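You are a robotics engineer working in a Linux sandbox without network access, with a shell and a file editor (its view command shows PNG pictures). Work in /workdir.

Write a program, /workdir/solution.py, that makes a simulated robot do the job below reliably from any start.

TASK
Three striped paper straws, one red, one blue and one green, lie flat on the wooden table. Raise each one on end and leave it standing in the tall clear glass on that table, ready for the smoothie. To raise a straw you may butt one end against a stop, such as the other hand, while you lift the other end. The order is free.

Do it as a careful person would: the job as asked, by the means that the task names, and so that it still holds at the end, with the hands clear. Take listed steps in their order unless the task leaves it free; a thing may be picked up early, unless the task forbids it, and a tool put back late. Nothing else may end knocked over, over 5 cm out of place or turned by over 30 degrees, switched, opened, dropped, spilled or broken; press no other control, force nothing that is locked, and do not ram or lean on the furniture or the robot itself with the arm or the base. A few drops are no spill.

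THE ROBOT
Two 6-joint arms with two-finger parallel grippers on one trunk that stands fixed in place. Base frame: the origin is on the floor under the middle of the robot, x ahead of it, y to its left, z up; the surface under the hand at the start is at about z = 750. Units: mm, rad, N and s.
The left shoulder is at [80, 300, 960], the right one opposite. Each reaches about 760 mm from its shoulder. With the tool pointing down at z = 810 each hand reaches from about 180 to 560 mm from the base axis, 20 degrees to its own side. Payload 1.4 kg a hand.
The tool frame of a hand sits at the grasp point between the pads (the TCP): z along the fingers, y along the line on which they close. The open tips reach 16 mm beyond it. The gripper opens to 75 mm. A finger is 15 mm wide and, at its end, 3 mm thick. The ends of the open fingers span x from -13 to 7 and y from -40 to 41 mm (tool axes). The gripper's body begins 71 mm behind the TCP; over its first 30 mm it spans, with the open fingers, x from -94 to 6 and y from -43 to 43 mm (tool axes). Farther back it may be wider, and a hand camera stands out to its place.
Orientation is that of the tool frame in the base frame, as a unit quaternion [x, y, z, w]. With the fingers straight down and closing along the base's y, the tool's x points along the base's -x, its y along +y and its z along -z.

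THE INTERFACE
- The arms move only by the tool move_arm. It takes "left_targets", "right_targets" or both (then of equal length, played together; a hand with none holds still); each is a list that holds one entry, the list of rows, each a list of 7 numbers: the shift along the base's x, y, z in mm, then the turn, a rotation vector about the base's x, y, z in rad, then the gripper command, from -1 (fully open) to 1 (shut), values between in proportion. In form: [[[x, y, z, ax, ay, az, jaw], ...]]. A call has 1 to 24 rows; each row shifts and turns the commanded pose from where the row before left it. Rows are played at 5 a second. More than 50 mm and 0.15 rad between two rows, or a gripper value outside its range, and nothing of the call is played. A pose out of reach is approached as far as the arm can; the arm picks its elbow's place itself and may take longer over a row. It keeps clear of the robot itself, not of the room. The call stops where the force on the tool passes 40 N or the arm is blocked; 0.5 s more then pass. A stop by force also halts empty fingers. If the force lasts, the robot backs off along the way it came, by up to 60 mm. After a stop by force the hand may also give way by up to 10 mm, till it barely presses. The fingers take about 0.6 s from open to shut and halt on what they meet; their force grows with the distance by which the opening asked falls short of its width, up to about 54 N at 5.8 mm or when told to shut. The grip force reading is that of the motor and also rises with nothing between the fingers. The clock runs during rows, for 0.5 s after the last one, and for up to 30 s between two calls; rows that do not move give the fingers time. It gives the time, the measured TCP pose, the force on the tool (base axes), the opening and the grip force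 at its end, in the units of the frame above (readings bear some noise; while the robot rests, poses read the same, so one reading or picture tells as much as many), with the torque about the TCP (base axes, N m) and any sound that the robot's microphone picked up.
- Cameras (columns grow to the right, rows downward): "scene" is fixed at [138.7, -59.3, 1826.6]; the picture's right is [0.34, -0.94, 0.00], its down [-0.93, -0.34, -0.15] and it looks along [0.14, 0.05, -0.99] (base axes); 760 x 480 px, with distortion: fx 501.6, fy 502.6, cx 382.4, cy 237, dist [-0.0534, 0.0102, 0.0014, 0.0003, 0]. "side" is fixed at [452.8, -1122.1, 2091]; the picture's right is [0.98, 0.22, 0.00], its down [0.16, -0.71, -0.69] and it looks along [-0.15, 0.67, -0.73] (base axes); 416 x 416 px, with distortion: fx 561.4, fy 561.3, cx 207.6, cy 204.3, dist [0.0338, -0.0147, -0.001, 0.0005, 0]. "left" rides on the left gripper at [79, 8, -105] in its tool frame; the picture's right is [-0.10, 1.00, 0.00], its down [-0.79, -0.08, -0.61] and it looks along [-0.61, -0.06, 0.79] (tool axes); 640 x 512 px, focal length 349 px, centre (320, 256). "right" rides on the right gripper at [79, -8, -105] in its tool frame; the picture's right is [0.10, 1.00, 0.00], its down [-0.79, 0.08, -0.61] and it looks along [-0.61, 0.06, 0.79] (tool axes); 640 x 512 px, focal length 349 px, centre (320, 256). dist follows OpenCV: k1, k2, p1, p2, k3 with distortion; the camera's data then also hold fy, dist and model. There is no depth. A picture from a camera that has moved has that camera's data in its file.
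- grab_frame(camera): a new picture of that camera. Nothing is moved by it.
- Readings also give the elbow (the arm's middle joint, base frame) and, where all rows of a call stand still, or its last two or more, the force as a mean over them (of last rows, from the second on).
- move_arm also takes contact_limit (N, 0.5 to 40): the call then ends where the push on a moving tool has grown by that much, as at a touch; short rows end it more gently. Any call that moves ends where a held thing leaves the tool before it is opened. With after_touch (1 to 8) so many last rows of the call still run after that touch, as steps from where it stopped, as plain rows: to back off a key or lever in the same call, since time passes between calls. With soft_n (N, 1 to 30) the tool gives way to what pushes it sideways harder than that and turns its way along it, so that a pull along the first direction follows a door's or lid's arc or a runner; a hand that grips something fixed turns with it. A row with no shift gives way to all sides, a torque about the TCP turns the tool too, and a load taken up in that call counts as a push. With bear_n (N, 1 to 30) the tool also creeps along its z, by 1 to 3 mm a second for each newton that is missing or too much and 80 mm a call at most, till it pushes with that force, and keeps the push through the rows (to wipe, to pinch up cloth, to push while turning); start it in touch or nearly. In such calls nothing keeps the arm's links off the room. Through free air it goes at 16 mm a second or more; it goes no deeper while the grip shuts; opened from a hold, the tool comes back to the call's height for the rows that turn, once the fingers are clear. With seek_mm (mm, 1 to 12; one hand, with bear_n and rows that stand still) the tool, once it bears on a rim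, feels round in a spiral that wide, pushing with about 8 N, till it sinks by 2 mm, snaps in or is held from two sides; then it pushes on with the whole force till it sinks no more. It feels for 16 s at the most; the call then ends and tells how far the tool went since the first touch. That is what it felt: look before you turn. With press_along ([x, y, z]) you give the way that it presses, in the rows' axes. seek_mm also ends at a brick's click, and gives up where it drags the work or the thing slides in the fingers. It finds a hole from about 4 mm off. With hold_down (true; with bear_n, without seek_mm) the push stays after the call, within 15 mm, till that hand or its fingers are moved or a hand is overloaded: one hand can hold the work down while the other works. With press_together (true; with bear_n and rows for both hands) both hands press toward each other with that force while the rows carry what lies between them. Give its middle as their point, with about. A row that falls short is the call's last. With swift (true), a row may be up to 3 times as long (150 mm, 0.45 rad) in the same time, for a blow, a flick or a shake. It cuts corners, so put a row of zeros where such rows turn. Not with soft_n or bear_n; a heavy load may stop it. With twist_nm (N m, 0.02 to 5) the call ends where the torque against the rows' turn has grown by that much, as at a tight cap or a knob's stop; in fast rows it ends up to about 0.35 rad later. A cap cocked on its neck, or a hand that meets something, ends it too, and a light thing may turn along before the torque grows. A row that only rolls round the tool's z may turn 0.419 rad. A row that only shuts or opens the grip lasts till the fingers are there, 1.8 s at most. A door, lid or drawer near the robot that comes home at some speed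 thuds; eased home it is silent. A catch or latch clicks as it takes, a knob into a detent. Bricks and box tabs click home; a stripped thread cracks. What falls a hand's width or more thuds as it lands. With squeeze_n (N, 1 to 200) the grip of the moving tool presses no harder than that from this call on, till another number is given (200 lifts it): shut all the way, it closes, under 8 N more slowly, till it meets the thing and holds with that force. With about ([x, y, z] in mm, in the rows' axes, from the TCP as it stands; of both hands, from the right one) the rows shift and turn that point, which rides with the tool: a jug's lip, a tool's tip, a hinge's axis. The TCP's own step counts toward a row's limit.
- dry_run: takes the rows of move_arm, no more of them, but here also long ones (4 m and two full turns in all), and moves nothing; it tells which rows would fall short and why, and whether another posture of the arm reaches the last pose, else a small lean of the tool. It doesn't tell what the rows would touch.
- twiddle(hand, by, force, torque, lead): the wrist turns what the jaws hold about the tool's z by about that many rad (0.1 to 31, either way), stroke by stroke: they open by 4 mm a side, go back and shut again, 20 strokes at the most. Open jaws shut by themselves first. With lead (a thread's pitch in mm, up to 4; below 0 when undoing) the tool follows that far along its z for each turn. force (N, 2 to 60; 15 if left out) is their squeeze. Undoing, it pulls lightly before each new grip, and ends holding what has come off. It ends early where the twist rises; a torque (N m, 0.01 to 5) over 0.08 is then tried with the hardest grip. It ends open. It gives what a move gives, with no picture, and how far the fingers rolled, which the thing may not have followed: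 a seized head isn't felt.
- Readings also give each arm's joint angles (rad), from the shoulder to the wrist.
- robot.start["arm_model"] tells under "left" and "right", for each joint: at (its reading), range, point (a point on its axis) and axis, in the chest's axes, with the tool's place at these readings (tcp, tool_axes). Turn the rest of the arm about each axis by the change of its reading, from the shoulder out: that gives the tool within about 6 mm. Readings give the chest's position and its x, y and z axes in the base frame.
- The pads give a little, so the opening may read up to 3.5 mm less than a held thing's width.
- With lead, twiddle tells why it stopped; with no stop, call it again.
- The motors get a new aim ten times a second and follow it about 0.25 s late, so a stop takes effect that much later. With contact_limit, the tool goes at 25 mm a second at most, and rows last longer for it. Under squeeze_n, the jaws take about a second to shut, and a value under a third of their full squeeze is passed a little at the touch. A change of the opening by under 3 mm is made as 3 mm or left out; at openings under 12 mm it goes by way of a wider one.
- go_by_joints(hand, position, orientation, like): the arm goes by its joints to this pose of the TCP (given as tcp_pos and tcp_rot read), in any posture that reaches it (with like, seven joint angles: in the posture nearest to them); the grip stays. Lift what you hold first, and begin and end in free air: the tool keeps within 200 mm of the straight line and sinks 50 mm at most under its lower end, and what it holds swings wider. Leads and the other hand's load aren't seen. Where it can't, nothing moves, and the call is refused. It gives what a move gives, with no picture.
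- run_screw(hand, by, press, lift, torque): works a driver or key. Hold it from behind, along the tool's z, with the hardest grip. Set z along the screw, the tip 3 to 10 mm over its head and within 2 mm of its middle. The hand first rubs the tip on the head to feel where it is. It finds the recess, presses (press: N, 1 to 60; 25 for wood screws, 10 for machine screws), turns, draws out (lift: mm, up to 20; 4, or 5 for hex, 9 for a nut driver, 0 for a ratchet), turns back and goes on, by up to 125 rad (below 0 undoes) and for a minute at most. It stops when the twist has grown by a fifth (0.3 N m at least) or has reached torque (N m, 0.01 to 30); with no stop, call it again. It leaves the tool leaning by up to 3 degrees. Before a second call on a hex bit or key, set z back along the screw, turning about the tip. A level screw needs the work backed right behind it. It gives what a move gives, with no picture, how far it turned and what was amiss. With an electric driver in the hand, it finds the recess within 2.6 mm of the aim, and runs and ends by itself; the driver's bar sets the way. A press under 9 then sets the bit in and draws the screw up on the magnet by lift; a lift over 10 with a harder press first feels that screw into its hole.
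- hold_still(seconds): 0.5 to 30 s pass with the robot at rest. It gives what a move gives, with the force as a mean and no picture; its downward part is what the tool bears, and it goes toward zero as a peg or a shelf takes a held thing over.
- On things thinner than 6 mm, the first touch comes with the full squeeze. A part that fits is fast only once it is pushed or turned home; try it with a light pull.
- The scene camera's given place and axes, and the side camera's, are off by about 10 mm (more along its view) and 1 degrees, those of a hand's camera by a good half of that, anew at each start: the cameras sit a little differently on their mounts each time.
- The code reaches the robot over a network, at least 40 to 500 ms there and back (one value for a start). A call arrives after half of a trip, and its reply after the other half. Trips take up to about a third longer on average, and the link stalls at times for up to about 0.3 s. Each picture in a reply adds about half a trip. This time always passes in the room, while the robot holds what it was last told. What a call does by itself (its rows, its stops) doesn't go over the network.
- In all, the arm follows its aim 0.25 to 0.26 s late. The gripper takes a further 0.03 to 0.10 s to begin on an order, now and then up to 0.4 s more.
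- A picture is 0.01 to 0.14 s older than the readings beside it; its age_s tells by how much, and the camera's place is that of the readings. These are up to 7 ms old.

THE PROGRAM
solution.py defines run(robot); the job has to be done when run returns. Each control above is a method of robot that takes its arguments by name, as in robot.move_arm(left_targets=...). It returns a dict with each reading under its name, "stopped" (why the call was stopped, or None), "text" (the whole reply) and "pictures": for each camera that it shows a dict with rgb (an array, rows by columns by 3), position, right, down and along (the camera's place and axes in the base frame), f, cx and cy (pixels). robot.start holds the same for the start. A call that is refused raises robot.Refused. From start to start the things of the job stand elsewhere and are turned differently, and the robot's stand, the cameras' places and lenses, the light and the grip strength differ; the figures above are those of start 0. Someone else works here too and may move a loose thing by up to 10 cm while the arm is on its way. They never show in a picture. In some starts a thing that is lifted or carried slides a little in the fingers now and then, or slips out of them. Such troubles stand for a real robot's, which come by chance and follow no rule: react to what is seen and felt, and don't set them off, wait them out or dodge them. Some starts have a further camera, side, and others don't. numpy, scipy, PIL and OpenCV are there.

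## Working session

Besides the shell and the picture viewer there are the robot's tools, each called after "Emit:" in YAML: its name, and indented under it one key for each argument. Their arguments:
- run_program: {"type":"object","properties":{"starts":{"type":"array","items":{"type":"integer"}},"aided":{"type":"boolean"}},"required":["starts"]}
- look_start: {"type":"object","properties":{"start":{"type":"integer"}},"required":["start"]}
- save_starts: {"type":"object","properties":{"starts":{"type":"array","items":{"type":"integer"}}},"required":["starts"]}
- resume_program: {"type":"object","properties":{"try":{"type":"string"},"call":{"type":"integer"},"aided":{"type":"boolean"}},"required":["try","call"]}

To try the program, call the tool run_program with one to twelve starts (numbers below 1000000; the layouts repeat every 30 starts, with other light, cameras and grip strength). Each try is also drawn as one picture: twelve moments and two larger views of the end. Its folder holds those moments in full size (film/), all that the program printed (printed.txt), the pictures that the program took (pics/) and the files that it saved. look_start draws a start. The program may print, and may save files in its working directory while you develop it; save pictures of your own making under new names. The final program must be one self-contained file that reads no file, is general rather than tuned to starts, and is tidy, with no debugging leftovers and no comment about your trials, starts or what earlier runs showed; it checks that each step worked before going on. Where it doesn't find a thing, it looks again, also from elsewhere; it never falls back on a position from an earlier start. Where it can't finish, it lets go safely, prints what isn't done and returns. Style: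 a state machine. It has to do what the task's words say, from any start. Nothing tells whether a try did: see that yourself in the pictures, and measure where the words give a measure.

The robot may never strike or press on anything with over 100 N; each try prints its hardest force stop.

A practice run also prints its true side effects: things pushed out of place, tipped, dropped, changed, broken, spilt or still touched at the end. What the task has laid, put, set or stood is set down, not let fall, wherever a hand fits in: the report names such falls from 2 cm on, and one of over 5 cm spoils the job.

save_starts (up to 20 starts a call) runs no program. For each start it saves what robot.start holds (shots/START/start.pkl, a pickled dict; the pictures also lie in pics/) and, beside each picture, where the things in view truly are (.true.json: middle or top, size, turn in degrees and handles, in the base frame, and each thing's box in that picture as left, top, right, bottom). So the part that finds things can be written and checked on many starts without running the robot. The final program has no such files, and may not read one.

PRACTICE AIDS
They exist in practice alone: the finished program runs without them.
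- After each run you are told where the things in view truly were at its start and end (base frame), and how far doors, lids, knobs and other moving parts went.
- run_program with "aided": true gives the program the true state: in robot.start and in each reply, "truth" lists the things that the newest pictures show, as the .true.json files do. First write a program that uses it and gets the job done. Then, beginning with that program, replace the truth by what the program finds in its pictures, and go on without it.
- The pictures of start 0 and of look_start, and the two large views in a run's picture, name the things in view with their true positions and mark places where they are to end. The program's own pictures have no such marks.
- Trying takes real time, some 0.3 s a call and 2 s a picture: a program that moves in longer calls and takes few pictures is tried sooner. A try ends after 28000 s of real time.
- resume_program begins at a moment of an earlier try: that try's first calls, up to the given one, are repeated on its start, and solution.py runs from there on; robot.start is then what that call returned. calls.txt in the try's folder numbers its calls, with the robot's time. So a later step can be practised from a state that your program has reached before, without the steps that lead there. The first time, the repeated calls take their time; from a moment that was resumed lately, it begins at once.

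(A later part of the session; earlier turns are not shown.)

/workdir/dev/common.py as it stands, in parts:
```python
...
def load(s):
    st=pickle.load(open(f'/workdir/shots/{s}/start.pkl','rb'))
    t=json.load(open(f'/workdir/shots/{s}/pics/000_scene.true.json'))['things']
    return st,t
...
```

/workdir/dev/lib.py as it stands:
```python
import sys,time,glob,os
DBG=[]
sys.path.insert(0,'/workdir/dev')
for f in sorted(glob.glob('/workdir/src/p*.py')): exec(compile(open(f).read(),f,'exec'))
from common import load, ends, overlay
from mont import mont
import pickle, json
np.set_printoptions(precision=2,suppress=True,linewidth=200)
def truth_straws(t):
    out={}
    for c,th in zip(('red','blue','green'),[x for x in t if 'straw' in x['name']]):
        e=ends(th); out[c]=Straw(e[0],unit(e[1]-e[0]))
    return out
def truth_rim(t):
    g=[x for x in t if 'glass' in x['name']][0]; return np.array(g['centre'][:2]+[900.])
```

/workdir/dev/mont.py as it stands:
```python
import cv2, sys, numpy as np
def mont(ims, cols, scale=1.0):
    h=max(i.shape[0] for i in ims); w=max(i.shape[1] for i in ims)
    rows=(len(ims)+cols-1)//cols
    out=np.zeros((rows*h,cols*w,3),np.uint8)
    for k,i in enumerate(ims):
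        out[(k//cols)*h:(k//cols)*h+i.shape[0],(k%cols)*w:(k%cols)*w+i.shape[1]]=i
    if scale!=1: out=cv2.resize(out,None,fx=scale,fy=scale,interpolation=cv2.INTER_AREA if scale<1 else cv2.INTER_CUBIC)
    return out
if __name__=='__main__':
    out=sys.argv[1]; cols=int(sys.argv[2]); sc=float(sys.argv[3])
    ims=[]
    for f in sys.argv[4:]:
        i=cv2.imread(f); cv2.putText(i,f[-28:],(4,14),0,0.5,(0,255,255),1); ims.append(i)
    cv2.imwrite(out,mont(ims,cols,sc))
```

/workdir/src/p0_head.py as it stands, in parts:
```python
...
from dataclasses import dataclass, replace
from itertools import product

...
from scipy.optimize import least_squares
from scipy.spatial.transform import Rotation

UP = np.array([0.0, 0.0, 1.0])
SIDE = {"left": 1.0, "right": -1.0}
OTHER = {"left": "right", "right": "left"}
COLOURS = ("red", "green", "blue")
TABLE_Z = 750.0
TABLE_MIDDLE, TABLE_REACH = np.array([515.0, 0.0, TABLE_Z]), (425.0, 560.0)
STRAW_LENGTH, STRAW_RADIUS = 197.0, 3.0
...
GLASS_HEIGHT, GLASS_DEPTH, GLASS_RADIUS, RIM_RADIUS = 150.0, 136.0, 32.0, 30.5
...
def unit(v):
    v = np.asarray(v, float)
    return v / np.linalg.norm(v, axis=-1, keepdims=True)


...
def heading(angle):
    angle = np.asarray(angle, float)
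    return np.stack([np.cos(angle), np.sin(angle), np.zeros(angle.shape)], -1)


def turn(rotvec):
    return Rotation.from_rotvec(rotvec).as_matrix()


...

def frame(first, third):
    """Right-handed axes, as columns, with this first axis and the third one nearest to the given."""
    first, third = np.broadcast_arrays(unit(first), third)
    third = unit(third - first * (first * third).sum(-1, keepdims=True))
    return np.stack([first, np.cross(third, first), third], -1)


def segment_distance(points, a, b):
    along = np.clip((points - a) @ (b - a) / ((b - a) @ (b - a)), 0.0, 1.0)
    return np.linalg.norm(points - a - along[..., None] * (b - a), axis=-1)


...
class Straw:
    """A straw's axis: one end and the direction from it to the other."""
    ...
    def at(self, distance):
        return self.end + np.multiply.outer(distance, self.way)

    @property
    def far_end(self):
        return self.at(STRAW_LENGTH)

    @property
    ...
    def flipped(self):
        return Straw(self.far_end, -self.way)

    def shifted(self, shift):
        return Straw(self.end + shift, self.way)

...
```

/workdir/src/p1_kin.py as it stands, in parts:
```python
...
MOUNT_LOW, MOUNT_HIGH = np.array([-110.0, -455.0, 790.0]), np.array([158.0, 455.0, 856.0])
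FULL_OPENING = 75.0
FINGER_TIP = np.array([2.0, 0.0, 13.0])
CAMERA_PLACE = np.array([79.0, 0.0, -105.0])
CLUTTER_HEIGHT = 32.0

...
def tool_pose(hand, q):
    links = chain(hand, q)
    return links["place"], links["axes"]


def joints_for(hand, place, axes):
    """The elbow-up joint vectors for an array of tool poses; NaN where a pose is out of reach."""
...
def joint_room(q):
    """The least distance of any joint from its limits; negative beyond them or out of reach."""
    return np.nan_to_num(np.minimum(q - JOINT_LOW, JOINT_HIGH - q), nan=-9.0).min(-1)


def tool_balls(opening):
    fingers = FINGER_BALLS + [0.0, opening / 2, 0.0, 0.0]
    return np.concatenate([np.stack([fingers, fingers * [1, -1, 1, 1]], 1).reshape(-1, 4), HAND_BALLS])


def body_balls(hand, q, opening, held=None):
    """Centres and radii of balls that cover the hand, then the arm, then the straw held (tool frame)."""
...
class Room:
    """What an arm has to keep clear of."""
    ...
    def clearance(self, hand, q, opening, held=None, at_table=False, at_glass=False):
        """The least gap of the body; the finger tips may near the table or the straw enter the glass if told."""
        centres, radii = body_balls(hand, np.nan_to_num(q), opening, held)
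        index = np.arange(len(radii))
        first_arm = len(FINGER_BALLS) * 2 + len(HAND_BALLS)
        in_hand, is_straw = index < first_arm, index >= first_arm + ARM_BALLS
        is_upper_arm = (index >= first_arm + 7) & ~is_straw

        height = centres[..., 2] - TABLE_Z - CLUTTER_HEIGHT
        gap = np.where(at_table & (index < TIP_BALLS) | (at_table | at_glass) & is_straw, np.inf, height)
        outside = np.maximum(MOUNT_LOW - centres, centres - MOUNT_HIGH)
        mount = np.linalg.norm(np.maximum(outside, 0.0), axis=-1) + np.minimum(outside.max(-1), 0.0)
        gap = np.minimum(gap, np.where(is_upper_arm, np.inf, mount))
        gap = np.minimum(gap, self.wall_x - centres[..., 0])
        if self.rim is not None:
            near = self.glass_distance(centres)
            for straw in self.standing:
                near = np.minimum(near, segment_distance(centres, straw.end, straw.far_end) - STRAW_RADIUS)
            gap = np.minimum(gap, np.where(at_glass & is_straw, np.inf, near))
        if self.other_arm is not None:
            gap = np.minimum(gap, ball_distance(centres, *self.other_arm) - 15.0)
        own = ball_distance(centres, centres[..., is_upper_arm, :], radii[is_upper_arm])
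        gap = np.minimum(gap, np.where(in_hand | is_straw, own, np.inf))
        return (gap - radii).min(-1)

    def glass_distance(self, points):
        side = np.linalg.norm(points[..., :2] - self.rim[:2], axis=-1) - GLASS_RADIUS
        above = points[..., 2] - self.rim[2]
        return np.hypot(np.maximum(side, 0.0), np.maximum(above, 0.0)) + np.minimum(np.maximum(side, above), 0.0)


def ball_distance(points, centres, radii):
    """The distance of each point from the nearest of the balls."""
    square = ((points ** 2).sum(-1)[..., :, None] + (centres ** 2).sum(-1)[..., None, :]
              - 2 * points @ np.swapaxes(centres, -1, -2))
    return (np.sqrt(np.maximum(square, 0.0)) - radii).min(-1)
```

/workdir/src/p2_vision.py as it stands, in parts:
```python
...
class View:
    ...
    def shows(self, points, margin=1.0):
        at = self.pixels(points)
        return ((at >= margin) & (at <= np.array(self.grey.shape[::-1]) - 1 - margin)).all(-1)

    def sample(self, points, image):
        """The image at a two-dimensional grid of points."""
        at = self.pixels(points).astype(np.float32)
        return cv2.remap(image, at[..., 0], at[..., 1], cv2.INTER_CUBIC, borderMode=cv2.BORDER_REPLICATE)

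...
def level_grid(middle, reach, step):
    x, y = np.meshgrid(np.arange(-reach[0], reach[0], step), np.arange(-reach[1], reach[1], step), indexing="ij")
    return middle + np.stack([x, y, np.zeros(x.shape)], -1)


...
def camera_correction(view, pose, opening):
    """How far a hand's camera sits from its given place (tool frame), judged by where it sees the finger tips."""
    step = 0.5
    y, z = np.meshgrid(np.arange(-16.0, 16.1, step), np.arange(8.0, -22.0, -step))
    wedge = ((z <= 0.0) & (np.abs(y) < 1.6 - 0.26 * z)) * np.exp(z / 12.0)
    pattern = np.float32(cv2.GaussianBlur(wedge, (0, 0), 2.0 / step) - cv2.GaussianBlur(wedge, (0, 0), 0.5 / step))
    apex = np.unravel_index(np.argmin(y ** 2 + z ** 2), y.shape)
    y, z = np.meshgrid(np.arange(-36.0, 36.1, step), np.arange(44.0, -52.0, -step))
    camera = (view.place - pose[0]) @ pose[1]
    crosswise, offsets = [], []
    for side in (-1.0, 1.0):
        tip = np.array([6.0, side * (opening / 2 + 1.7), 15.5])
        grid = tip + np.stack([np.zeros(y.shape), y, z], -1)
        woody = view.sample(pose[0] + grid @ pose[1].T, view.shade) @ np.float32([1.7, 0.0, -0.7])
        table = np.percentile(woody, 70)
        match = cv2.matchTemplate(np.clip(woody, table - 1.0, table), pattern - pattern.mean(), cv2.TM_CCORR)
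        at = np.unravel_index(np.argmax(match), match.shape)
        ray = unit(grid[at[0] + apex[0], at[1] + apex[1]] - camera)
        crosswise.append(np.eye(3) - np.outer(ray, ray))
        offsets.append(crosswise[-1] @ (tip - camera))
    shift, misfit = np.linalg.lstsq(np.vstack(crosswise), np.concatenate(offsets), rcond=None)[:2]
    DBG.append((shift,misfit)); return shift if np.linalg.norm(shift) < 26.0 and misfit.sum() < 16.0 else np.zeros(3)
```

View /workdir/v/a.png

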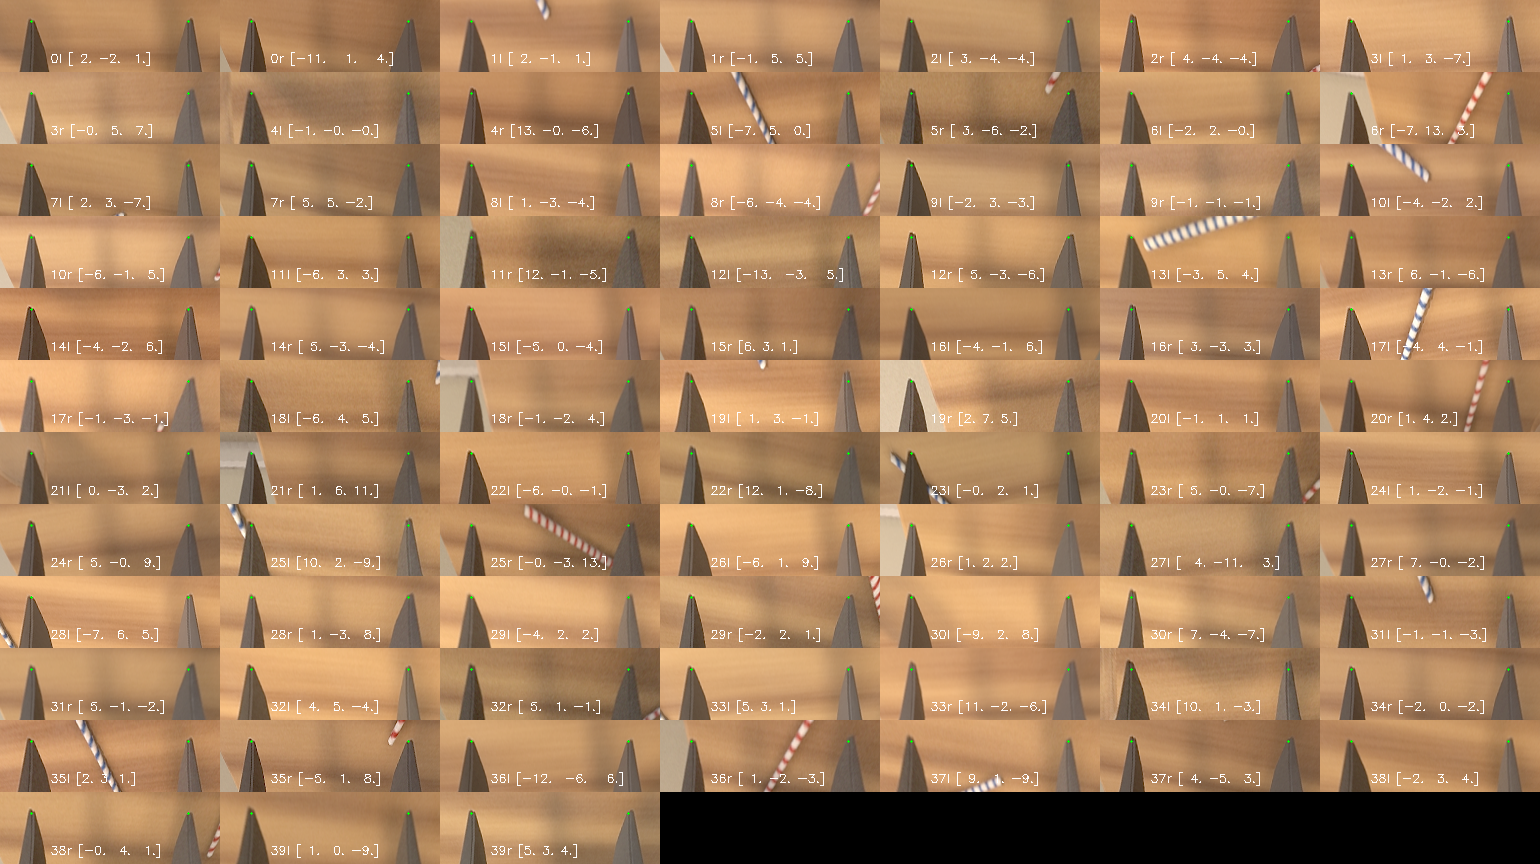

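```bash
cd /workdir && python3 - <<'EOF'
s=open('src/p2_vision.py').read()
s=s.replace("DBG.append((shift,misfit)); return shift if np.linalg.norm(shift) < 26.0 and misfit.sum() < 16.0 else np.zeros(3)","return shift if np.linalg.norm(shift) < 26.0 and misfit.sum() < 10.0 else None")
s+='''def bare_wood(view):
    """A function that tells how far places on the table are from anything that is not of the table's colour."""
    step = 4.0
    points = level_grid(TABLE_MIDDLE, TABLE_REACH, step)
    shade = cv2.GaussianBlur(view.sample(points, view.shade), (0, 0), 1.5)
    warmth = shade[..., 0] - shade[..., 1]
    usual = np.median(warmth[np.linalg.norm(points - TABLE_MIDDLE, axis=-1) < 200.0])
    distance = step * ndimage.distance_transform_edt((warmth > 0.6 * usual) & view.shows(points))

    def room_at(places):
        index = (places - points[0, 0])[..., :2] / step
        return ndimage.map_coordinates(distance, np.moveaxis(index, -1, 0), order=1)

    return room_at


'''
open('src/p2_vision.py','w').write(s)
s=open('src/p1_kin.py').read()
s=s.replace("CLUTTER_HEIGHT = 32.0","CLUTTER_HEIGHT = 22.0")
s=s.replace('''        outside = np.maximum(MOUNT_LOW - centres, centres - MOUNT_HIGH)
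        mount = np.linalg.norm(np.maximum(outside, 0.0), axis=-1) + np.minimum(outside.max(-1), 0.0)
        gap = np.minimum(gap, np.where(is_upper_arm, np.inf, mount))
''','''        gap = np.minimum(gap, np.where(is_upper_arm, np.inf, mount_distance(centres)))
''')
s=s.replace('''

def ball_distance(points''','''
    def hides(self, eye, points):
        """Whether the robot's mount or the glass stands between the eye and each point."""
        rays = points[..., None, :] + unit(eye - points)[..., None, :] * np.arange(10.0, 200.0, 10.0)[:, None]
        return np.minimum(mount_distance(rays), self.glass_distance(rays)).min(-1) < 5.0


def mount_distance(points):
    outside = np.maximum(MOUNT_LOW - points, points - MOUNT_HIGH)
    return np.linalg.norm(np.maximum(outside, 0.0), axis=-1) + np.minimum(outside.max(-1), 0.0)


def ball_distance(points''')
s+='''def blocked(eyes, points, centres, radii):
    """Whether a ball stands between each eye and each point."""
    rays, balls = points - eyes[..., None, :], centres - eyes[..., None, :]
    length = np.linalg.norm(rays, axis=-1, keepdims=True)
    ahead = rays / length @ np.swapaxes(balls, -1, -2)
    along = np.clip(ahead, 0.0, length)
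    return ((balls ** 2).sum(-1)[..., None, :] - 2 * along * ahead + along ** 2 < radii ** 2).any(-1)


'''
open('src/p1_kin.py','w').write(s)
s=open('src/p0_head.py').read()
s=s.replace("from scipy.spatial.transform","from scipy.sparse.csgraph import dijkstra\nfrom scipy.spatial.transform")
s=s.replace("from itertools import product","from enum import Enum, auto\nfrom itertools import product")
s=s.replace('''        return self.end + np.multiply.outer(distance, self.way)
''','''        return self.end + np.multiply.outer(distance, self.way)

    def points(self, count):
        """Evenly spaced points from end to end; the end and the way may be arrays."""
        return self.end[..., None, :] + self.way[..., None, :] * np.linspace(0.0, STRAW_LENGTH, count)[:, None]
''')
s=s.replace('''def frame(first''','''def rotvec(matrix):
    return Rotation.from_matrix(matrix).as_rotvec()


def mesh(*ranges):
    """Every combination of the values, as flat arrays."""
    return [values.ravel() for values in np.meshgrid(*ranges, indexing="ij")]


def frame(first''').replace('''def turn(rotvec):
    return Rotation.from_rotvec(rotvec).as_matrix()''','''def turn(vector):
    return Rotation.from_rotvec(vector).as_matrix()''')
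open('src/p0_head.py','w').write(s)
EOF
cat > src/p3_plan.py <<'EOF'
# ---------------------------------------------------------------- planning

OVERHANG = 20.0
GRASP_OPENING, RELEASE_OPENING = 26.0, 16.0
LIFT_HEIGHT = 70.0
DEPTHS = np.array([-50.0, -14.0, 35.0, 85.0, 120.0, GLASS_DEPTH])
FOOT_OFFSET, FINAL_LEAN = 5.0, 0.08
PITCHES, TILTS = np.radians([-20, -10, 0, 10, 20]), np.radians([0, -5, 5, -10, 10, -15, 15])
RELAY_COST = 6.0


def pinched(pitch, overhang):
    """A straw, in the tool frame, that passes between the finger tips and on toward the camera's side."""
    way = np.array([np.cos(pitch), 0.0, np.sin(pitch)])
    return Straw(FINGER_TIP - overhang * way, way)


def pose_for(held, straw, pointing):
    """The tool poses that bring the held straw to these places, the fingers pointing this way as far as they can."""
    axes = frame(straw.way, pointing) @ frame(held.way, UP).T
    return straw.end - axes @ held.end, axes


def table_pose(held, straw, tilt):
    """The tool poses for straws that lie flat, with the hand tilted round them."""
    tilt = np.asarray(tilt)[..., None]
    return pose_for(held, straw, np.sin(tilt) * np.cross(UP, straw.way) - np.cos(tilt) * UP)


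def strain(hand, poses, room, opening, held=None, **exempt):
    """The cost of series of poses: it grows near joint limits and obstacles and is infinite when too near."""
    q = joints_for(hand, *poses)
    slack = joint_room(q).min(-1)
    gap = np.zeros(slack.shape)
    gap[slack > 0.1] = room.clearance(hand, q[slack > 0.1], opening, held, **exempt).min(-1)
    return np.where(gap > 8.0, 8.0 * np.maximum(0.35 - slack, 0.0) + np.maximum(30.0 - gap, 0.0) ** 2 / 90.0, np.inf)


@dataclass
class Descent:
    """A way into the glass: the fingers' heading, the side on which the straw will lean, and its slant at entry."""
    facing: np.ndarray
    sector: np.ndarray
    slant: np.ndarray
    cost: float = 0.0

    def straws(self, rim, depths):
        """The straw, top end first, with its tip at each depth below the rim."""
        ahead, aside = heading(self.facing)[..., None, :], heading(self.sector)[..., None, :]
        depths = np.asarray(depths)[:, None]
        progress = np.clip(depths / GLASS_DEPTH, 0.0, 1.0)
        back = np.tan(self.slant)[..., None, None] * (1.0 - progress) * ahead
        way = unit(back - FINAL_LEAN * progress * aside - UP)
        tip = rim - depths * UP + FOOT_OFFSET * aside - np.clip(-20.0 - depths, 0.0, 20.0) * ahead
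        return Straw(tip - way * STRAW_LENGTH, way)

    def poses(self, held, rim, depths):
        return pose_for(held, self.straws(rim, depths), heading(self.facing)[..., None, :])

    def withdrawal(self):
        return 25.0 * UP - 35.0 * heading(self.facing)

    def all_poses(self, held, rim):
        places, axes = self.poses(held, rim, np.r_[DEPTHS, GLASS_DEPTH])
        places[..., -1, :] += self.withdrawal()
        return places, axes


def plan_descent(hand, held, room, facings=np.radians(np.arange(-120, 121, 10))):
    """The best way for this hand to stand the held straw in the glass, clear of those that stand there."""
    facing, sector, slant = mesh(facings, np.radians(np.arange(-90, 91, 18)), np.radians([0, 10, 20]))
    ways = Descent(facing, sector, slant)
    places, axes = ways.all_poses(held, room.rim)
    cost = strain(hand, (places, axes), replace(room, standing=()), RELEASE_OPENING, held, at_glass=True)
    cost += 5.0 * slant + 2.0 * np.maximum(0.4 - np.cos(sector - facing), 0.0)
    if len(room.standing) < len(COLOURS) - 1:
        cost += np.abs(np.abs(sector) - 1.0)
    good = np.isfinite(cost)
    if not good.any():
        return None
    balls = tool_balls(RELEASE_OPENING)
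    fingers = places[good, -3:, None] + balls[:, :3] @ np.swapaxes(axes[good, -3:], -1, -2)
    shaft = ways.straws(room.rim, DEPTHS[1:]).points(25)[good]
    for other in room.standing:
        finger_gap = (segment_distance(fingers, other.end, other.far_end) - balls[:, 3]).min((1, 2))
        shaft_gap = segment_distance(shaft, other.end, other.far_end).min(2)
        cost[good] += np.maximum(18.0 - finger_gap, 0.0) ** 2 / 100 + np.maximum(14.0 - shaft_gap, 0.0).mean(1) / 3
    best = np.argmin(cost)
    cost = cost[best] + 0.0
    return Descent(facing[best], sector[best], slant[best], cost)


def watching_poses(rim):
    """Tool poses whose camera has the rim in its free part and an upright straw between the open fingers."""
    bearing, rise, distance = mesh(np.radians(np.arange(0, 360, 10)), np.radians([36, 42, 48]), [290.0, 330.0, 370.0])
    eyes = rim + distance[:, None] * (heading(bearing) * np.cos(rise)[:, None] + UP * np.sin(rise)[:, None])
    steep = rise[:, None] + 0.35
    axes = frame(heading(bearing) * np.sin(steep) - UP * np.cos(steep), -heading(bearing))
    return eyes, (eyes - axes @ CAMERA_PLACE, axes), (distance - 290.0) / 80.0 + 6.0 * np.abs(rise - 0.75)


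def plan_watch(hand, room, held=None, descent=None, shunned=()):
    """The best pose from which this hand can watch the glass, and the other hand's descent if there is one."""
    eyes, (places, axes), cost = watching_poses(room.rim)
    if descent is not None:
        holder = OTHER[hand]
        centres, radii = body_balls(holder, joints_for(holder, *descent.all_poses(held, room.rim)), RELEASE_OPENING)
        room = replace(room, other_arm=(centres.reshape(-1, 3), np.tile(radii, len(centres))))
        ring = room.rim + RIM_RADIUS * heading(np.arange(8) * np.pi / 4)
        for balls, shaft in zip(centres, descent.straws(room.rim, DEPTHS).points(7)):
            cost += 3.0 * blocked(eyes, np.r_[ring, shaft[2:]], balls, radii).mean(-1)
    for eye in shunned:
        cost += 4.0 * np.exp(-np.linalg.norm(eyes - eye, axis=1) / 100.0)
    cost += strain(hand, (places[:, None], axes[:, None]), room, FULL_OPENING)
    best = np.argmin(cost)
    return (places[best], axes[best]), float(cost[best])


def insertion_costs(room):
    """For each hand and each pitch of the straw in its fingers, the cost of standing it in the glass."""
    costs = {}
    for hand, pitch in product(SIDE, PITCHES):
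        held = pinched(pitch, OVERHANG)
        descent = plan_descent(hand, held, room)
        costs[hand, pitch] = descent.cost + plan_watch(OTHER[hand], room, held, descent)[1] if descent else np.inf
    least = min(costs.values())
    return {key: cost - least for key, cost in costs.items() if np.isfinite(cost)}


@dataclass
class Grasp:
    """How to take a lying straw. With a relay it is only moved to where it can be taken by its end."""
    hand: str
    straw: Straw
    pitch: float
    tilt: float
    overhang: float
    relay: bool
    cost: float

    @property
    def held(self):
        return pinched(self.pitch, self.overhang)

    @property
    def point(self):
        return self.straw.at(self.overhang)

    def pose(self, height=0.0):
        """The pose of the grasp, drawn back along the fingers by this height."""
        place, axes = table_pose(self.held, self.straw, self.tilt)
        return place - height * axes[:, 2], axes


def way_out(straw, room):
    """The level shift that draws a straw out from under the robot's mount, as far from the glass as can be."""
    short = max(MOUNT_HIGH[0] + 25.0 - min(straw.end[0], straw.far_end[0]), 0.0)
    shifts = [short * np.array([1.0, aside, 0.0]) for aside in (0.0, -0.8, 0.8)]
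    return max(shifts, key=lambda shift: min(room.glass_distance(straw.shifted(shift).points(12)).min(), 50.0))


def table_costs(hand, held, straws, tilt, room, out=np.zeros(3)):
    """The cost of coming down on straws that lie flat, and of leaving with them."""
    place, axes = table_pose(held, straws, tilt)
    places = np.stack([place, place - 30.0 * axes[..., 2], place - 70.0 * axes[..., 2], place + out + 14.0 * UP,
                       place + out + LIFT_HEIGHT * UP], -2)
    axes = np.broadcast_to(axes[..., None, :, :], places.shape + (3,))
    return strain(hand, (places, axes), room, GRASP_OPENING, at_table=True) + (np.asarray(tilt) / 0.14) ** 2


def plan_grasps(straw, others, room, insertions, hands=tuple(SIDE), turned=(False, True)):
    """All workable grasps of a lying straw among others, the cheapest first."""
    grasps, out = [], way_out(straw, room)
    for hand, flip, pitch, overhang in product(hands, turned, PITCHES, (OVERHANG, 45.0, 70.0, 100.0, 130.0)):
        line = straw.flipped() if flip else straw
        tips = line.at(overhang) + np.outer(np.linspace(-0.6, 0.6, 5) * GRASP_OPENING, np.cross(UP, line.way))
        crowding = sum(max(22.0 - segment_distance(tips, other.end, other.far_end).min(), 0.0) ** 2 / 20.0
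                       for other in others)
        costs = table_costs(hand, pinched(pitch, overhang), line, TILTS, room, out) + crowding + (pitch / 0.25) ** 2
        sequel = insertions.get((hand, pitch), np.inf) if overhang == OVERHANG else np.inf
        if np.isfinite(costs.min()):
            grasps.append(Grasp(hand, line, pitch, TILTS[costs.argmin()], overhang, sequel > RELAY_COST,
                                costs.min() + min(sequel, RELAY_COST)))
    return sorted(grasps, key=lambda grasp: grasp.cost)


def plan_laying(hand, held, others, room, insertions, wood_room):
    """The pose that lays the held straw on bare table where a hand can take it well by an end; or None."""
    x, y, angle = mesh(np.arange(300.0, 541.0, 40.0), np.arange(-320.0, 321.0, 40.0), np.radians(np.arange(0, 360, 15)))
    spots = Straw(np.stack([x, y, np.full(x.shape, TABLE_Z + STRAW_RADIUS)], -1) - heading(angle) * STRAW_LENGTH / 2,
                  heading(angle))
    points = spots.points(9)
    free = room.glass_distance(points).min(-1) - 20.0
    for other in others:
        free = np.minimum(free, segment_distance(points, other.end, other.far_end).min(-1))
    cost = np.where(free > 35.0, np.maximum(60.0 - wood_room(points).min(-1), 0.0) / 5.0, np.inf)
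    good = np.isfinite(cost)
    cost[good] += table_costs(hand, held, Straw(spots.end[good], spots.way[good]), 0.0, room)
    good = np.isfinite(cost)
    if not good.any():
        return None
    spots, cost = Straw(spots.end[good], spots.way[good]), cost[good]
    again = np.full(cost.shape, 2 * RELAY_COST)
    for (taker, pitch), sequel in insertions.items():
        for line in (spots, spots.flipped()):
            taking = table_costs(taker, pinched(pitch, OVERHANG), line, 0.0, room) + (pitch / 0.25) ** 2
            again = np.minimum(again, taking + sequel)
    best = np.argmin(cost + again + np.linalg.norm(spots.middle - TABLE_MIDDLE, axis=-1) / 300.0)
    return table_pose(held, Straw(spots.end[best], spots.way[best]), 0.0)


def plan_path(hand, start, goal, room, opening, held, margin):
    """Joint vectors from start to goal with clear straight legs between them; or None."""
    ends = np.array([start, goal])
    end_gaps = room.clearance(hand, ends, opening, held) - 3.0

    def spare(q):
        ramps = end_gaps + 80.0 * np.linalg.norm(q[..., None, :] - ends, axis=-1)
        return room.clearance(hand, q, opening, held) - np.minimum(ramps.min(-1), margin)

    random = np.random.default_rng(0)
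    places, axes = tool_pose(hand, ends)
    raised = np.concatenate([joints_for(hand, places + rise * UP, axes) for rise in (40.0, 90.0, 150.0, 220.0)])
    scattered = start + random.uniform(size=(240, 1)) * (goal - start) + random.normal(size=(240, 6)) * np.outer(
        np.linspace(0.1, 0.7, 240), np.ones(6))
    vias = np.r_[raised, scattered]
    vias = vias[joint_room(vias) > 0.08]
    nodes = np.r_[ends, vias[spare(vias) > 0.0]]
    lengths = np.linalg.norm((nodes[:, None] - nodes) * [1.5, 1.5, 1.2, 0.8, 0.8, 0.5], axis=-1) + 0.15
    cleared = set()
    for _ in range(1500):
        before = dijkstra(lengths, indices=1, return_predecessors=True)[1]
        if before[0] < 0:
            return None
        route = [0]
        while route[-1] != 1:
            route.append(before[route[-1]])
        for a, b in zip(route, route[1:]):
            if (a, b) not in cleared and spare(np.linspace(nodes[a], nodes[b], 40)).min() < 0.0:
                lengths[a, b] = lengths[b, a] = np.inf
                break
            cleared.add((a, b))
        else:
            return nodes[route]
    return None


EOF
cat > dev/t13.py <<'EOF'
from lib import *
PARKED={h:np.array([1.25*SIDE[h],-0.1,1.7,1.2,0,0]) for h in SIDE}
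print(tool_pose('left',PARKED['left'])[0])
for s in range(int(sys.argv[1]),int(sys.argv[2])):
    st,t=load(s); T=truth_straws(t); rim=truth_rim(t)
    room=Room(rim,wall_x=max(750,rim[0]+70)); t0=time.time()
    ins=insertion_costs(room); t1=time.time()
    line=f'{s} {rim[:2]} '+' '.join(h[0]+':'+','.join(f'{ins[h,p]:.1f}' if (h,p) in ins else '-' for p in PITCHES) for h in SIDE)
    for c,S in T.items():
        g=plan_grasps(S,[o for k,o in T.items() if k!=c],room,ins)
        line+=' | '+(f"{g[0].hand[0]}{'R' if g[0].relay else ''} a{np.degrees(g[0].pitch):.0f} b{np.degrees(g[0].tilt):.0f} o{g[0].overhang:.0f} c{g[0].cost:.1f}" if g else 'NONE')
    print(line,f'{t1-t0:.1f}/{time.time()-t1:.1f}s')
EOF
python3 dev/t13.py 0 30
```

```text
[ 148.08  565.08 1034.35]
0 [415. 127.] l:-,-,0.2,0.5,0.0 r:-,0.8,2.0,2.3,2.7 | r a-10 b0 o20 c1.3 | l a0 b15 o20 c6.8 | r a-10 b-10 o20 c2.9 0.3/0.2s
1 [490. -32.] l:-,0.9,0.0,0.0,0.0 r:-,1.6,2.8,3.0,- | r a0 b0 o20 c3.0 | l a0 b0 o20 c0.0 | l a-10 b0 o20 c1.4 0.3/0.2s
2 [650. 108.] l:-,-,-,-,- r:-,2.3,1.6,2.8,0.0 | r a0 b-5 o20 c3.9 | lR a0 b-5 o130 c6.4 | rR a0 b0 o130 c6.0 0.3/0.2s
3 [636.  55.] l:-,-,-,-,- r:0.0,-,-,2.8,- | r a-20 b-5 o20 c2.3 | lR a-10 b5 o130 c6.9 | r a-20 b-5 o20 c2.5 0.3/0.2s
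4 [403. 203.] l:-,-,0.7,0.0,0.0 r:-,-,4.5,5.5,2.8 | l a0 b10 o20 c3.5 | l a0 b10 o20 c3.7 | l a0 b0 o20 c0.7 0.3/0.2s
5 [544. -12.] l:-,0.2,0.3,0.0,0.3 r:-,0.7,5.0,-,- | r a-10 b0 o20 c1.2 | l a0 b0 o20 c0.3 | l a-10 b0 o20 c0.7 0.3/0.2s
6 [525.  56.] l:-,1.9,0.6,0.6,0.6 r:-,0.0,2.6,-,3.6 | r a-10 b0 o20 c0.5 | l a-10 b10 o20 c5.4 | r a-10 b0 o20 c0.5 0.3/0.2s
7 [543.  12.] l:-,0.5,0.1,0.1,0.1 r:-,0.0,4.9,-,- | r a-10 b0 o20 c0.5 | l a0 b0 o20 c1.8 | l a0 b0 o20 c0.3 0.3/0.2s
8 [408. -58.] l:-,1.9,0.0,0.0,0.0 r:-,-,1.7,1.3,2.9 | r a0 b0 o20 c1.7 | l a0 b0 o20 c0.0 | r a0 b0 o20 c1.7 0.3/0.2s
9 [772. -19.] l:-,-,-,-,- r:-,-,-,-,- | NONE | lR a0 b10 o20 c8.1 | rR a0 b0 o100 c6.0 0.1/0.2s
10 [491. -52.] l:-,0.6,0.0,0.0,0.0 r:-,1.9,2.7,2.8,- | r a-10 b0 o20 c2.4 | l a0 b0 o20 c0.0 | l a-10 b0 o20 c3.7 0.3/0.2s
11 [685.  41.] l:-,-,-,-,- r:-,-,-,-,- | rR a0 b0 o70 c6.0 | lR a0 b0 o20 c6.0 | lR a0 b0 o20 c6.0 0.3/0.2s
12 [314. 136.] l:-,-,1.8,1.0,0.0 r:-,2.7,0.6,1.8,2.9 | r a-10 b-5 o20 c3.6 | l a0 b0 o20 c1.8 | l a0 b5 o20 c2.5 0.2/0.2s
13 [366. 169.] l:-,-,0.7,1.7,0.0 r:-,2.9,2.4,3.1,6.2 | r a0 b0 o20 c2.8 | l a0 b0 o20 c0.7 | l a0 b-5 o20 c1.2 0.3/0.2s
14 [361. 180.] l:-,-,1.1,1.5,0.0 r:-,2.9,2.9,5.1,- | r a0 b0 o20 c2.9 | l a0 b0 o20 c1.1 | l a0 b0 o20 c1.1 0.3/0.2s
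15 [518. 134.] l:-,-,0.0,0.0,0.0 r:2.1,5.2,4.4,-,1.8 | r a-20 b-5 o20 c4.5 | l a0 b0 o20 c0.0 | l a0 b0 o20 c0.0 0.3/0.2s
16 [ 583. -153.] l:0.6,0.0,0.5,0.6,1.4 r:-,-,-,-,- | rR a0 b0 o20 c6.0 | l a-10 b0 o20 c0.5 | l a-20 b10 o20 c5.3 0.3/0.2s
17 [615.   4.] l:2.7,0.0,0.0,0.0,0.4 r:2.5,-,-,-,2.0 | rR a-10 b0 o130 c7.2 | l a-10 b-5 o20 c1.3 | r a-20 b-5 o20 c4.9 0.3/0.2s
18 [429.  72.] l:-,-,0.0,0.0,0.0 r:-,1.4,1.5,2.6,3.1 | rR a-10 b0 o100 c6.8 | l a0 b0 o20 c0.0 | l a0 b0 o20 c0.0 0.3/0.2s
19 [447. -13.] l:-,1.9,0.0,0.0,0.0 r:-,-,1.6,1.6,- | r a0 b0 o20 c1.6 | l a0 b0 o20 c0.0 | l a0 b-5 o20 c0.4 0.3/0.2s
20 [ 491. -140.] l:-,0.0,0.0,0.0,0.5 r:-,-,5.8,-,- | rR a0 b0 o45 c6.0 | l a0 b0 o20 c0.0 | l a0 b5 o20 c0.4 0.3/0.2s
21 [448. 208.] l:-,-,0.0,0.0,0.0 r:4.1,4.0,2.2,1.9,0.1 | r a0 b0 o20 c2.2 | l a0 b0 o20 c0.0 | l a0 b0 o20 c0.0 0.3/0.2s
22 [510. -17.] l:-,0.7,0.0,0.0,0.0 r:-,1.2,3.3,3.5,- | l a0 b-10 o20 c1.8 | l a0 b0 o20 c0.0 | l a0 b0 o20 c0.0 0.3/0.2s
23 [542. -64.] l:-,0.0,0.0,0.1,0.6 r:-,1.6,5.1,-,- | r a-10 b-10 o20 c5.3 | l a-10 b10 o20 c2.1 | l a-10 b-5 o20 c1.5 0.3/0.2s
24 [478.  35.] l:-,1.9,0.0,0.2,0.0 r:-,1.1,2.0,2.0,- | l a0 b0 o20 c0.9 | l a0 b0 o20 c0.0 | l a0 b0 o20 c0.0 0.3/0.2s
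25 [505. -59.] l:-,0.3,0.0,0.0,0.0 r:-,2.1,2.9,3.0,- | r a0 b0 o20 c3.4 | lR a0 b0 o130 c6.3 | l a-10 b15 o20 c6.2 0.3/0.2s
26 [581.  40.] l:-,0.0,0.0,0.0,0.3 r:-,-,-,-,1.3 | l a0 b5 o20 c1.8 | l a0 b0 o20 c0.0 | l a0 b0 o20 c0.0 0.3/0.2s
27 [462.   6.] l:-,1.9,0.0,0.0,0.0 r:-,1.7,1.6,1.6,- | l a0 b0 o20 c0.2 | l a0 b0 o20 c0.0 | l a10 b-5 o20 c3.2 0.3/0.2s
28 [434. -79.] l:-,1.2,0.0,0.0,0.0 r:-,-,2.0,2.1,3.0 | r a0 b0 o20 c2.0 | l a0 b0 o20 c0.4 | lR a10 b5 o130 c10.8 0.3/0.2s
29 [470. -33.] l:-,1.2,0.0,0.0,0.0 r:-,-,1.6,2.9,6.6 | rR a0 b0 o100 c6.0 | l a0 b0 o20 c0.0 | l a0 b0 o20 c0.5 0.3/0.2s
```

```bash
cd /workdir && python3 - <<'EOF'
s=open('src/p3_plan.py').read()
a=s.index("def plan_descent"); b=s.index("@dataclass\nclass Grasp")
s=s[:a]+'''def plan_descents(hand, held, room, facings):
    """For each workable heading of the fingers, the best way to stand the held straw in the glass; cheapest first."""
    facing, sector, slant = mesh(facings, np.radians(np.arange(-90, 91, 18)), np.radians([0, 10, 20]))
    ways = Descent(facing, sector, slant)
    places, axes = ways.all_poses(held, room.rim)
    cost = strain(hand, (places, axes), replace(room, standing=()), RELEASE_OPENING, held, at_glass=True)
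    cost += 5.0 * slant + 2.0 * np.maximum(0.4 - np.cos(sector - facing), 0.0) + (facing + 0.7 * SIDE[hand]) ** 2
    if len(room.standing) < len(COLOURS) - 1:
        cost += np.abs(np.abs(sector) - 1.0)
    good = np.isfinite(cost)
    balls = tool_balls(RELEASE_OPENING)
    fingers = places[good, -3:, None] + balls[:, :3] @ np.swapaxes(axes[good, -3:], -1, -2)
    shaft = ways.straws(room.rim, DEPTHS[1:]).points(25)[good]
    for other in room.standing:
        finger_gap = (segment_distance(fingers, other.end, other.far_end) - balls[:, 3]).min((1, 2))
        shaft_gap = segment_distance(shaft, other.end, other.far_end).min(2)
        cost[good] += np.maximum(18.0 - finger_gap, 0.0) ** 2 / 100 + np.maximum(14.0 - shaft_gap, 0.0).mean(1) / 3
    each = len(cost) // len(facings)
    best = cost.reshape(-1, each).argmin(1) + each * np.arange(len(facings))
    return [Descent(facing[i], sector[i], slant[i], cost[i]) for i in best[np.argsort(cost[best])] if good[i]]


def watching_poses(rim):
    """Tool poses whose camera sees the rim and an upright straw, either between the open fingers or beside them."""
    bearing, rise, distance, roll = mesh(np.radians(np.arange(0, 360, 10)), np.radians([35, 42, 49]),
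                                         [290.0, 340.0, 400.0], [-1.0, 0.0, 1.0])
    eyes = rim + distance[:, None] * (heading(bearing) * np.cos(rise)[:, None] + UP * np.sin(rise)[:, None])
    rolled = np.abs(roll)[:, None]
    sight = unit(rim + 60.0 * rolled * UP - eyes)
    finger_side = roll[:, None] * np.cross(sight, UP) + (1.0 - rolled) * UP
    sight_in_tool = UP - (0.36 - 0.09 * rolled) * [1.0, 0.0, 0.0]
    axes = frame(sight, finger_side) @ np.swapaxes(frame(sight_in_tool, -UP), -1, -2)
    return eyes, (eyes - axes @ CAMERA_PLACE, axes), (distance - 290.0) / 70.0 + 6.0 * np.abs(rise - 0.75)


def plan_watch(hand, room, held=None, descent=None, shunned=()):
    """The best pose from which this hand can watch the glass, and the other hand's descent if there is one."""
    eyes, (places, axes), cost = watching_poses(room.rim)
    if descent is not None:
        holder = OTHER[hand]
        centres, radii = body_balls(holder, joints_for(holder, *descent.all_poses(held, room.rim)), RELEASE_OPENING)
        ring = room.rim + RIM_RADIUS * heading(np.arange(8) * np.pi / 4)
        for balls, shaft in zip(centres, descent.straws(room.rim, DEPTHS).points(7)):
            cost += 3.0 * blocked(eyes, np.r_[ring, shaft[2:]], balls, radii).mean(-1)
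        room = replace(room, other_arm=(centres.reshape(-1, 3), np.tile(radii + 15.0, len(centres))))
    for eye in shunned:
        cost += 4.0 * np.exp(-np.linalg.norm(eyes - eye, axis=1) / 100.0)
    cost += strain(hand, (places[:, None], axes[:, None]), room, FULL_OPENING)
    best = np.argmin(cost)
    return (places[best], axes[best]), cost[best]


def plan_insertion(hand, held, room, shunned=()):
    """The cost, the descent and the other hand's watching pose that best stand the held straw in the glass."""
    best = (np.inf, None, None)
    for descent in plan_descents(hand, held, room, np.radians(np.arange(-120, 121, 10)))[:6]:
        if descent.cost < best[0] - 0.5:
            pose, cost = plan_watch(OTHER[hand], room, held, descent, shunned)
            best = min(best, (descent.cost + cost, descent, pose), key=lambda plan: plan[0])
    return best


def insertion_costs(room):
    """For each hand and each pitch of the straw in its fingers, how much dearer than the best its insertion is."""
    costs = {(hand, pitch): plan_insertion(hand, pinched(pitch, OVERHANG), room)[0]
             for hand, pitch in product(SIDE, PITCHES)}
    return {key: cost - min(costs.values()) for key, cost in costs.items() if np.isfinite(cost)}


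'''+s[b:]
open('src/p3_plan.py','w').write(s)
EOF
python3 dev/t13.py 0 30
```

```text
[ 148.08  565.08 1034.35]
0 [415. 127.] l:-,-,0.1,0.0,0.0 r:-,1.4,0.0,0.0,0.0 | r a0 b0 o20 c0.0 | l a0 b15 o20 c6.6 | r a0 b-5 o20 c1.7 0.6/0.2s
1 [490. -32.] l:-,1.2,0.0,0.0,0.0 r:-,1.9,0.0,0.0,0.0 | r a0 b0 o20 c0.2 | l a0 b0 o20 c0.0 | l a-10 b0 o20 c1.7 0.5/0.2s
2 [650. 108.] l:-,0.3,0.0,0.0,0.0 r:1.1,0.3,0.0,0.9,1.2 | r a0 b-5 o20 c2.4 | lR a0 b-5 o130 c6.4 | r a-20 b0 o20 c3.1 0.7/0.2s
3 [636.  55.] l:-,0.3,0.0,0.0,0.0 r:1.7,0.3,0.0,0.0,0.9 | r a0 b5 o20 c0.4 | lR a-10 b5 o130 c6.9 | l a0 b0 o20 c0.0 0.6/0.2s
4 [403. 203.] l:-,-,0.7,0.0,0.0 r:-,0.3,0.0,0.0,0.0 | r a0 b0 o20 c0.0 | l a0 b10 o20 c3.7 | l a0 b0 o20 c0.7 0.5/0.2s
5 [544. -12.] l:-,0.4,0.0,0.0,0.0 r:-,0.7,0.0,0.0,0.0 | r a0 b0 o20 c0.0 | l a0 b0 o20 c0.0 | r a0 b5 o20 c0.4 0.5/0.2s
6 [525.  56.] l:-,1.4,0.0,0.0,0.0 r:-,0.3,0.0,0.0,0.0 | r a0 b0 o20 c0.2 | l a-10 b10 o20 c5.0 | r a0 b0 o20 c0.0 0.5/0.2s
7 [543.  12.] l:-,0.7,0.0,0.0,0.0 r:-,0.4,0.0,0.0,0.0 | r a0 b0 o20 c0.0 | l a0 b0 o20 c1.6 | l a0 b0 o20 c0.1 0.5/0.2s
8 [408. -58.] l:-,2.2,0.0,0.0,0.0 r:-,-,0.1,0.0,0.0 | r a0 b0 o20 c0.1 | l a0 b0 o20 c0.0 | r a0 b0 o20 c0.1 0.4/0.2s
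9 [772. -19.] l:2.8,1.0,1.4,-,- r:0.2,0.1,0.0,1.7,- | NONE | l a0 b10 o20 c3.5 | r a0 b0 o20 c0.4 0.3/0.2s
10 [491. -52.] l:-,0.9,0.0,0.0,0.0 r:-,2.0,0.0,0.0,0.0 | r a0 b0 o20 c0.0 | l a0 b0 o20 c0.0 | l a-10 b0 o20 c4.1 0.5/0.2s
11 [685.  41.] l:1.3,0.3,0.2,0.0,1.2 r:1.1,0.3,0.2,0.9,1.1 | r a0 b5 o20 c0.6 | l a0 b0 o20 c0.2 | l a0 b0 o20 c0.2 0.5/0.2s
12 [314. 136.] l:-,-,2.1,1.2,0.1 r:-,2.4,0.0,0.0,0.0 | r a-10 b-5 o20 c3.2 | l a0 b0 o20 c2.1 | l a10 b0 o20 c2.7 0.4/0.2s
13 [366. 169.] l:-,-,1.1,0.5,0.0 r:-,1.3,0.0,0.0,0.0 | r a0 b0 o20 c0.4 | l a0 b0 o20 c1.1 | l a0 b-5 o20 c1.5 0.4/0.2s
14 [361. 180.] l:-,-,1.6,0.7,0.0 r:-,1.1,0.2,0.0,0.2 | r a0 b0 o20 c0.2 | l a0 b0 o20 c1.6 | l a0 b0 o20 c1.6 0.4/0.2s
15 [518. 134.] l:-,-,0.0,0.0,0.0 r:3.0,0.3,0.0,0.0,0.0 | r a0 b5 o20 c0.4 | l a0 b0 o20 c0.0 | l a0 b0 o20 c0.0 0.5/0.2s
16 [ 583. -153.] l:1.2,0.3,0.0,0.0,0.9 r:-,0.9,0.0,0.0,0.0 | r a0 b0 o20 c0.0 | r a0 b0 o20 c0.0 | r a0 b0 o20 c0.0 0.5/0.2s
17 [615.   4.] l:3.0,0.3,0.0,0.0,0.0 r:2.9,0.3,0.0,0.0,0.0 | rR a-10 b0 o130 c7.2 | l a-10 b-5 o20 c1.6 | r a0 b0 o20 c1.0 0.7/0.2s
18 [429.  72.] l:-,-,0.0,0.0,0.0 r:-,1.9,0.0,0.0,0.0 | rR a-10 b0 o100 c6.8 | l a0 b0 o20 c0.0 | l a0 b0 o20 c0.0 0.4/0.2s
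19 [447. -13.] l:-,2.2,0.0,0.0,0.0 r:-,-,0.0,0.0,0.0 | r a0 b0 o20 c0.0 | l a0 b0 o20 c0.0 | l a0 b-5 o20 c0.4 0.4/0.2s
20 [ 491. -140.] l:-,0.3,0.0,0.0,0.0 r:-,-,0.0,0.0,0.0 | r a0 b0 o20 c0.7 | l a0 b0 o20 c0.0 | r a0 b0 o20 c0.0 0.5/0.2s
21 [448. 208.] l:-,-,0.0,0.0,0.0 r:3.0,0.3,0.0,0.0,0.0 | r a0 b0 o20 c0.0 | l a0 b0 o20 c0.0 | r a0 b0 o20 c0.0 0.7/0.2s
22 [510. -17.] l:-,1.0,0.0,0.0,0.0 r:-,1.4,0.0,0.0,0.0 | l a0 b-10 o20 c1.8 | l a0 b0 o20 c0.0 | l a0 b0 o20 c0.0 0.5/0.2s
23 [542. -64.] l:-,0.3,0.0,0.0,0.0 r:-,1.2,0.0,0.0,0.0 | r a-10 b-10 o20 c4.8 | l a-10 b10 o20 c2.3 | r a0 b0 o20 c0.0 0.5/0.2s
24 [478.  35.] l:-,2.1,0.0,0.0,0.0 r:-,1.4,0.0,0.0,0.0 | r a0 b5 o20 c0.4 | l a0 b0 o20 c0.0 | l a0 b0 o20 c0.0 0.5/0.2s
25 [505. -59.] l:-,0.6,0.0,0.0,0.0 r:-,1.8,0.0,0.0,0.0 | r a0 b0 o20 c0.5 | lR a0 b0 o130 c6.3 | lR a0 b0 o130 c6.3 0.5/0.2s
26 [581.  40.] l:-,0.2,0.0,0.0,0.0 r:-,0.3,0.0,0.0,0.0 | r a-10 b0 o20 c0.7 | l a0 b0 o20 c0.0 | l a0 b0 o20 c0.0 0.6/0.2s
27 [462.   6.] l:-,2.1,0.0,0.0,0.0 r:-,2.0,0.0,0.0,0.0 | l a0 b0 o20 c0.2 | l a0 b0 o20 c0.0 | l a10 b-5 o20 c3.2 0.5/0.2s
28 [434. -79.] l:-,1.7,0.0,0.0,0.0 r:-,-,0.0,0.0,0.0 | r a0 b0 o20 c0.0 | l a0 b0 o20 c0.4 | lR a10 b5 o130 c10.8 0.5/0.2s
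29 [470. -33.] l:-,1.5,0.0,0.0,0.0 r:-,-,0.0,0.0,0.0 | rR a0 b0 o100 c6.0 | l a0 b0 o20 c0.0 | l a0 b0 o20 c0.5 0.5/0.2s
```

```bash
cd /workdir && cat > dev/t14.py <<'EOF'
from lib import *
for s,c in ((9,'red'),(28,'green'),(0,'blue'),(6,'blue'),(23,'red')):
    st,t=load(s); T=truth_straws(t); rim=truth_rim(t); S=T[c]
    print(s,c,S.end,S.far_end,rim)
    room=Room(rim,wall_x=max(750,rim[0]+70)); res=[]
    for hand,flip,p,o,b in product(SIDE,(0,1),range(-40,31,10),(20,45,70,100,130,160),range(-30,31,5)):
        L=S.flipped() if flip else S
        pl,ax=table_pose(pinched(np.radians(p),o),L,np.radians(b)); out=way_out(S,room)
        P=np.array([pl,pl-30*ax[:,2],pl-70*ax[:,2],pl+out+14*UP,pl+out+70*UP]); q=joints_for(hand,P,np.broadcast_to(ax,(5,3,3)))
        jr=joint_room(q); cl=room.clearance(hand,q,26,at_table=True)
        res.append((min(jr.min()*100,cl.min())-abs(b)/3-abs(p)/5,hand,flip,p,o,b,jr.round(2),cl.round()))
    res.sort(key=lambda r:-r[0])
    for r in res[:3]: print('   ',*r[1:])
EOF
python3 dev/t14.py; python3 dev/mont.py v/a.png 2 1.0 shots/9/pics/000_scene.png shots/28/pics/000_scene.png
```

```text
9 red [ 770.77 -291.    753.  ] [ 575.23 -267.    753.  ] [772. -19. 900.]
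    right 0 -20 160 -5 [0.48 0.56 0.63 0.46 0.32] [ 30.  59.  96.  44. 100.]
    right 0 -20 160 0 [0.43 0.51 0.58 0.41 0.26] [ 33.  61.  99.  47. 103.]
    right 0 -20 160 -10 [0.52 0.6  0.66 0.5  0.38] [27. 55. 92. 41. 97.]
28 green [350.44 -86.44 753.  ] [153.56 -79.56 753.  ] [434. -79. 900.]
    left 0 10 130 0 [0.59 0.5  0.37 0.4  0.24] [12. 42. 58. 35. 39.]
    left 0 10 160 0 [0.66 0.57 0.43 0.49 0.32] [12. 32. 39. 26. 56.]
    right 0 10 160 0 [0.86 0.86 0.69 0.89 0.68] [12. 32. 39. 17. 55.]
0 blue [416.29 193.59 753.  ] [221.71 224.41 753.  ] [415. 127. 900.]
    left 0 0 130 10 [0.76 0.79 0.82 0.77 0.82] [26. 36. 44. 32. 35.]
    left 0 -10 100 10 [0.7  0.7  0.74 0.71 0.79] [26. 33. 47. 26. 33.]
    left 0 -10 100 15 [0.69 0.7  0.74 0.7  0.79] [25. 41. 58. 34. 40.]
6 blue [350.63 144.16 753.  ] [547.37 133.84 753.  ] [525.  56. 900.]
    left 1 -20 160 0 [0.94 0.93 0.93 0.95 1.03] [33. 61. 75. 47. 68.]
    left 1 -20 130 0 [1.08 1.06 1.05 1.09 1.04] [33. 46. 62. 37. 46.]
    left 1 -10 160 5 [1.11 1.04 0.92 1.08 0.89] [32. 57. 68. 46. 56.]
23 red [ 614.3  -258.25  753.  ] [ 443.7  -159.75  753.  ] [542. -64. 900.]
    right 0 -10 70 0 [0.54 0.54 0.44 0.52 0.39] [35. 64. 80. 49. 73.]
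    right 0 -10 130 0 [0.79 0.72 0.61 0.75 0.58] [35. 56. 58. 49. 61.]
    right 0 -10 100 0 [0.71 0.64 0.54 0.67 0.5 ] [35. 64. 66. 49. 71.]
```

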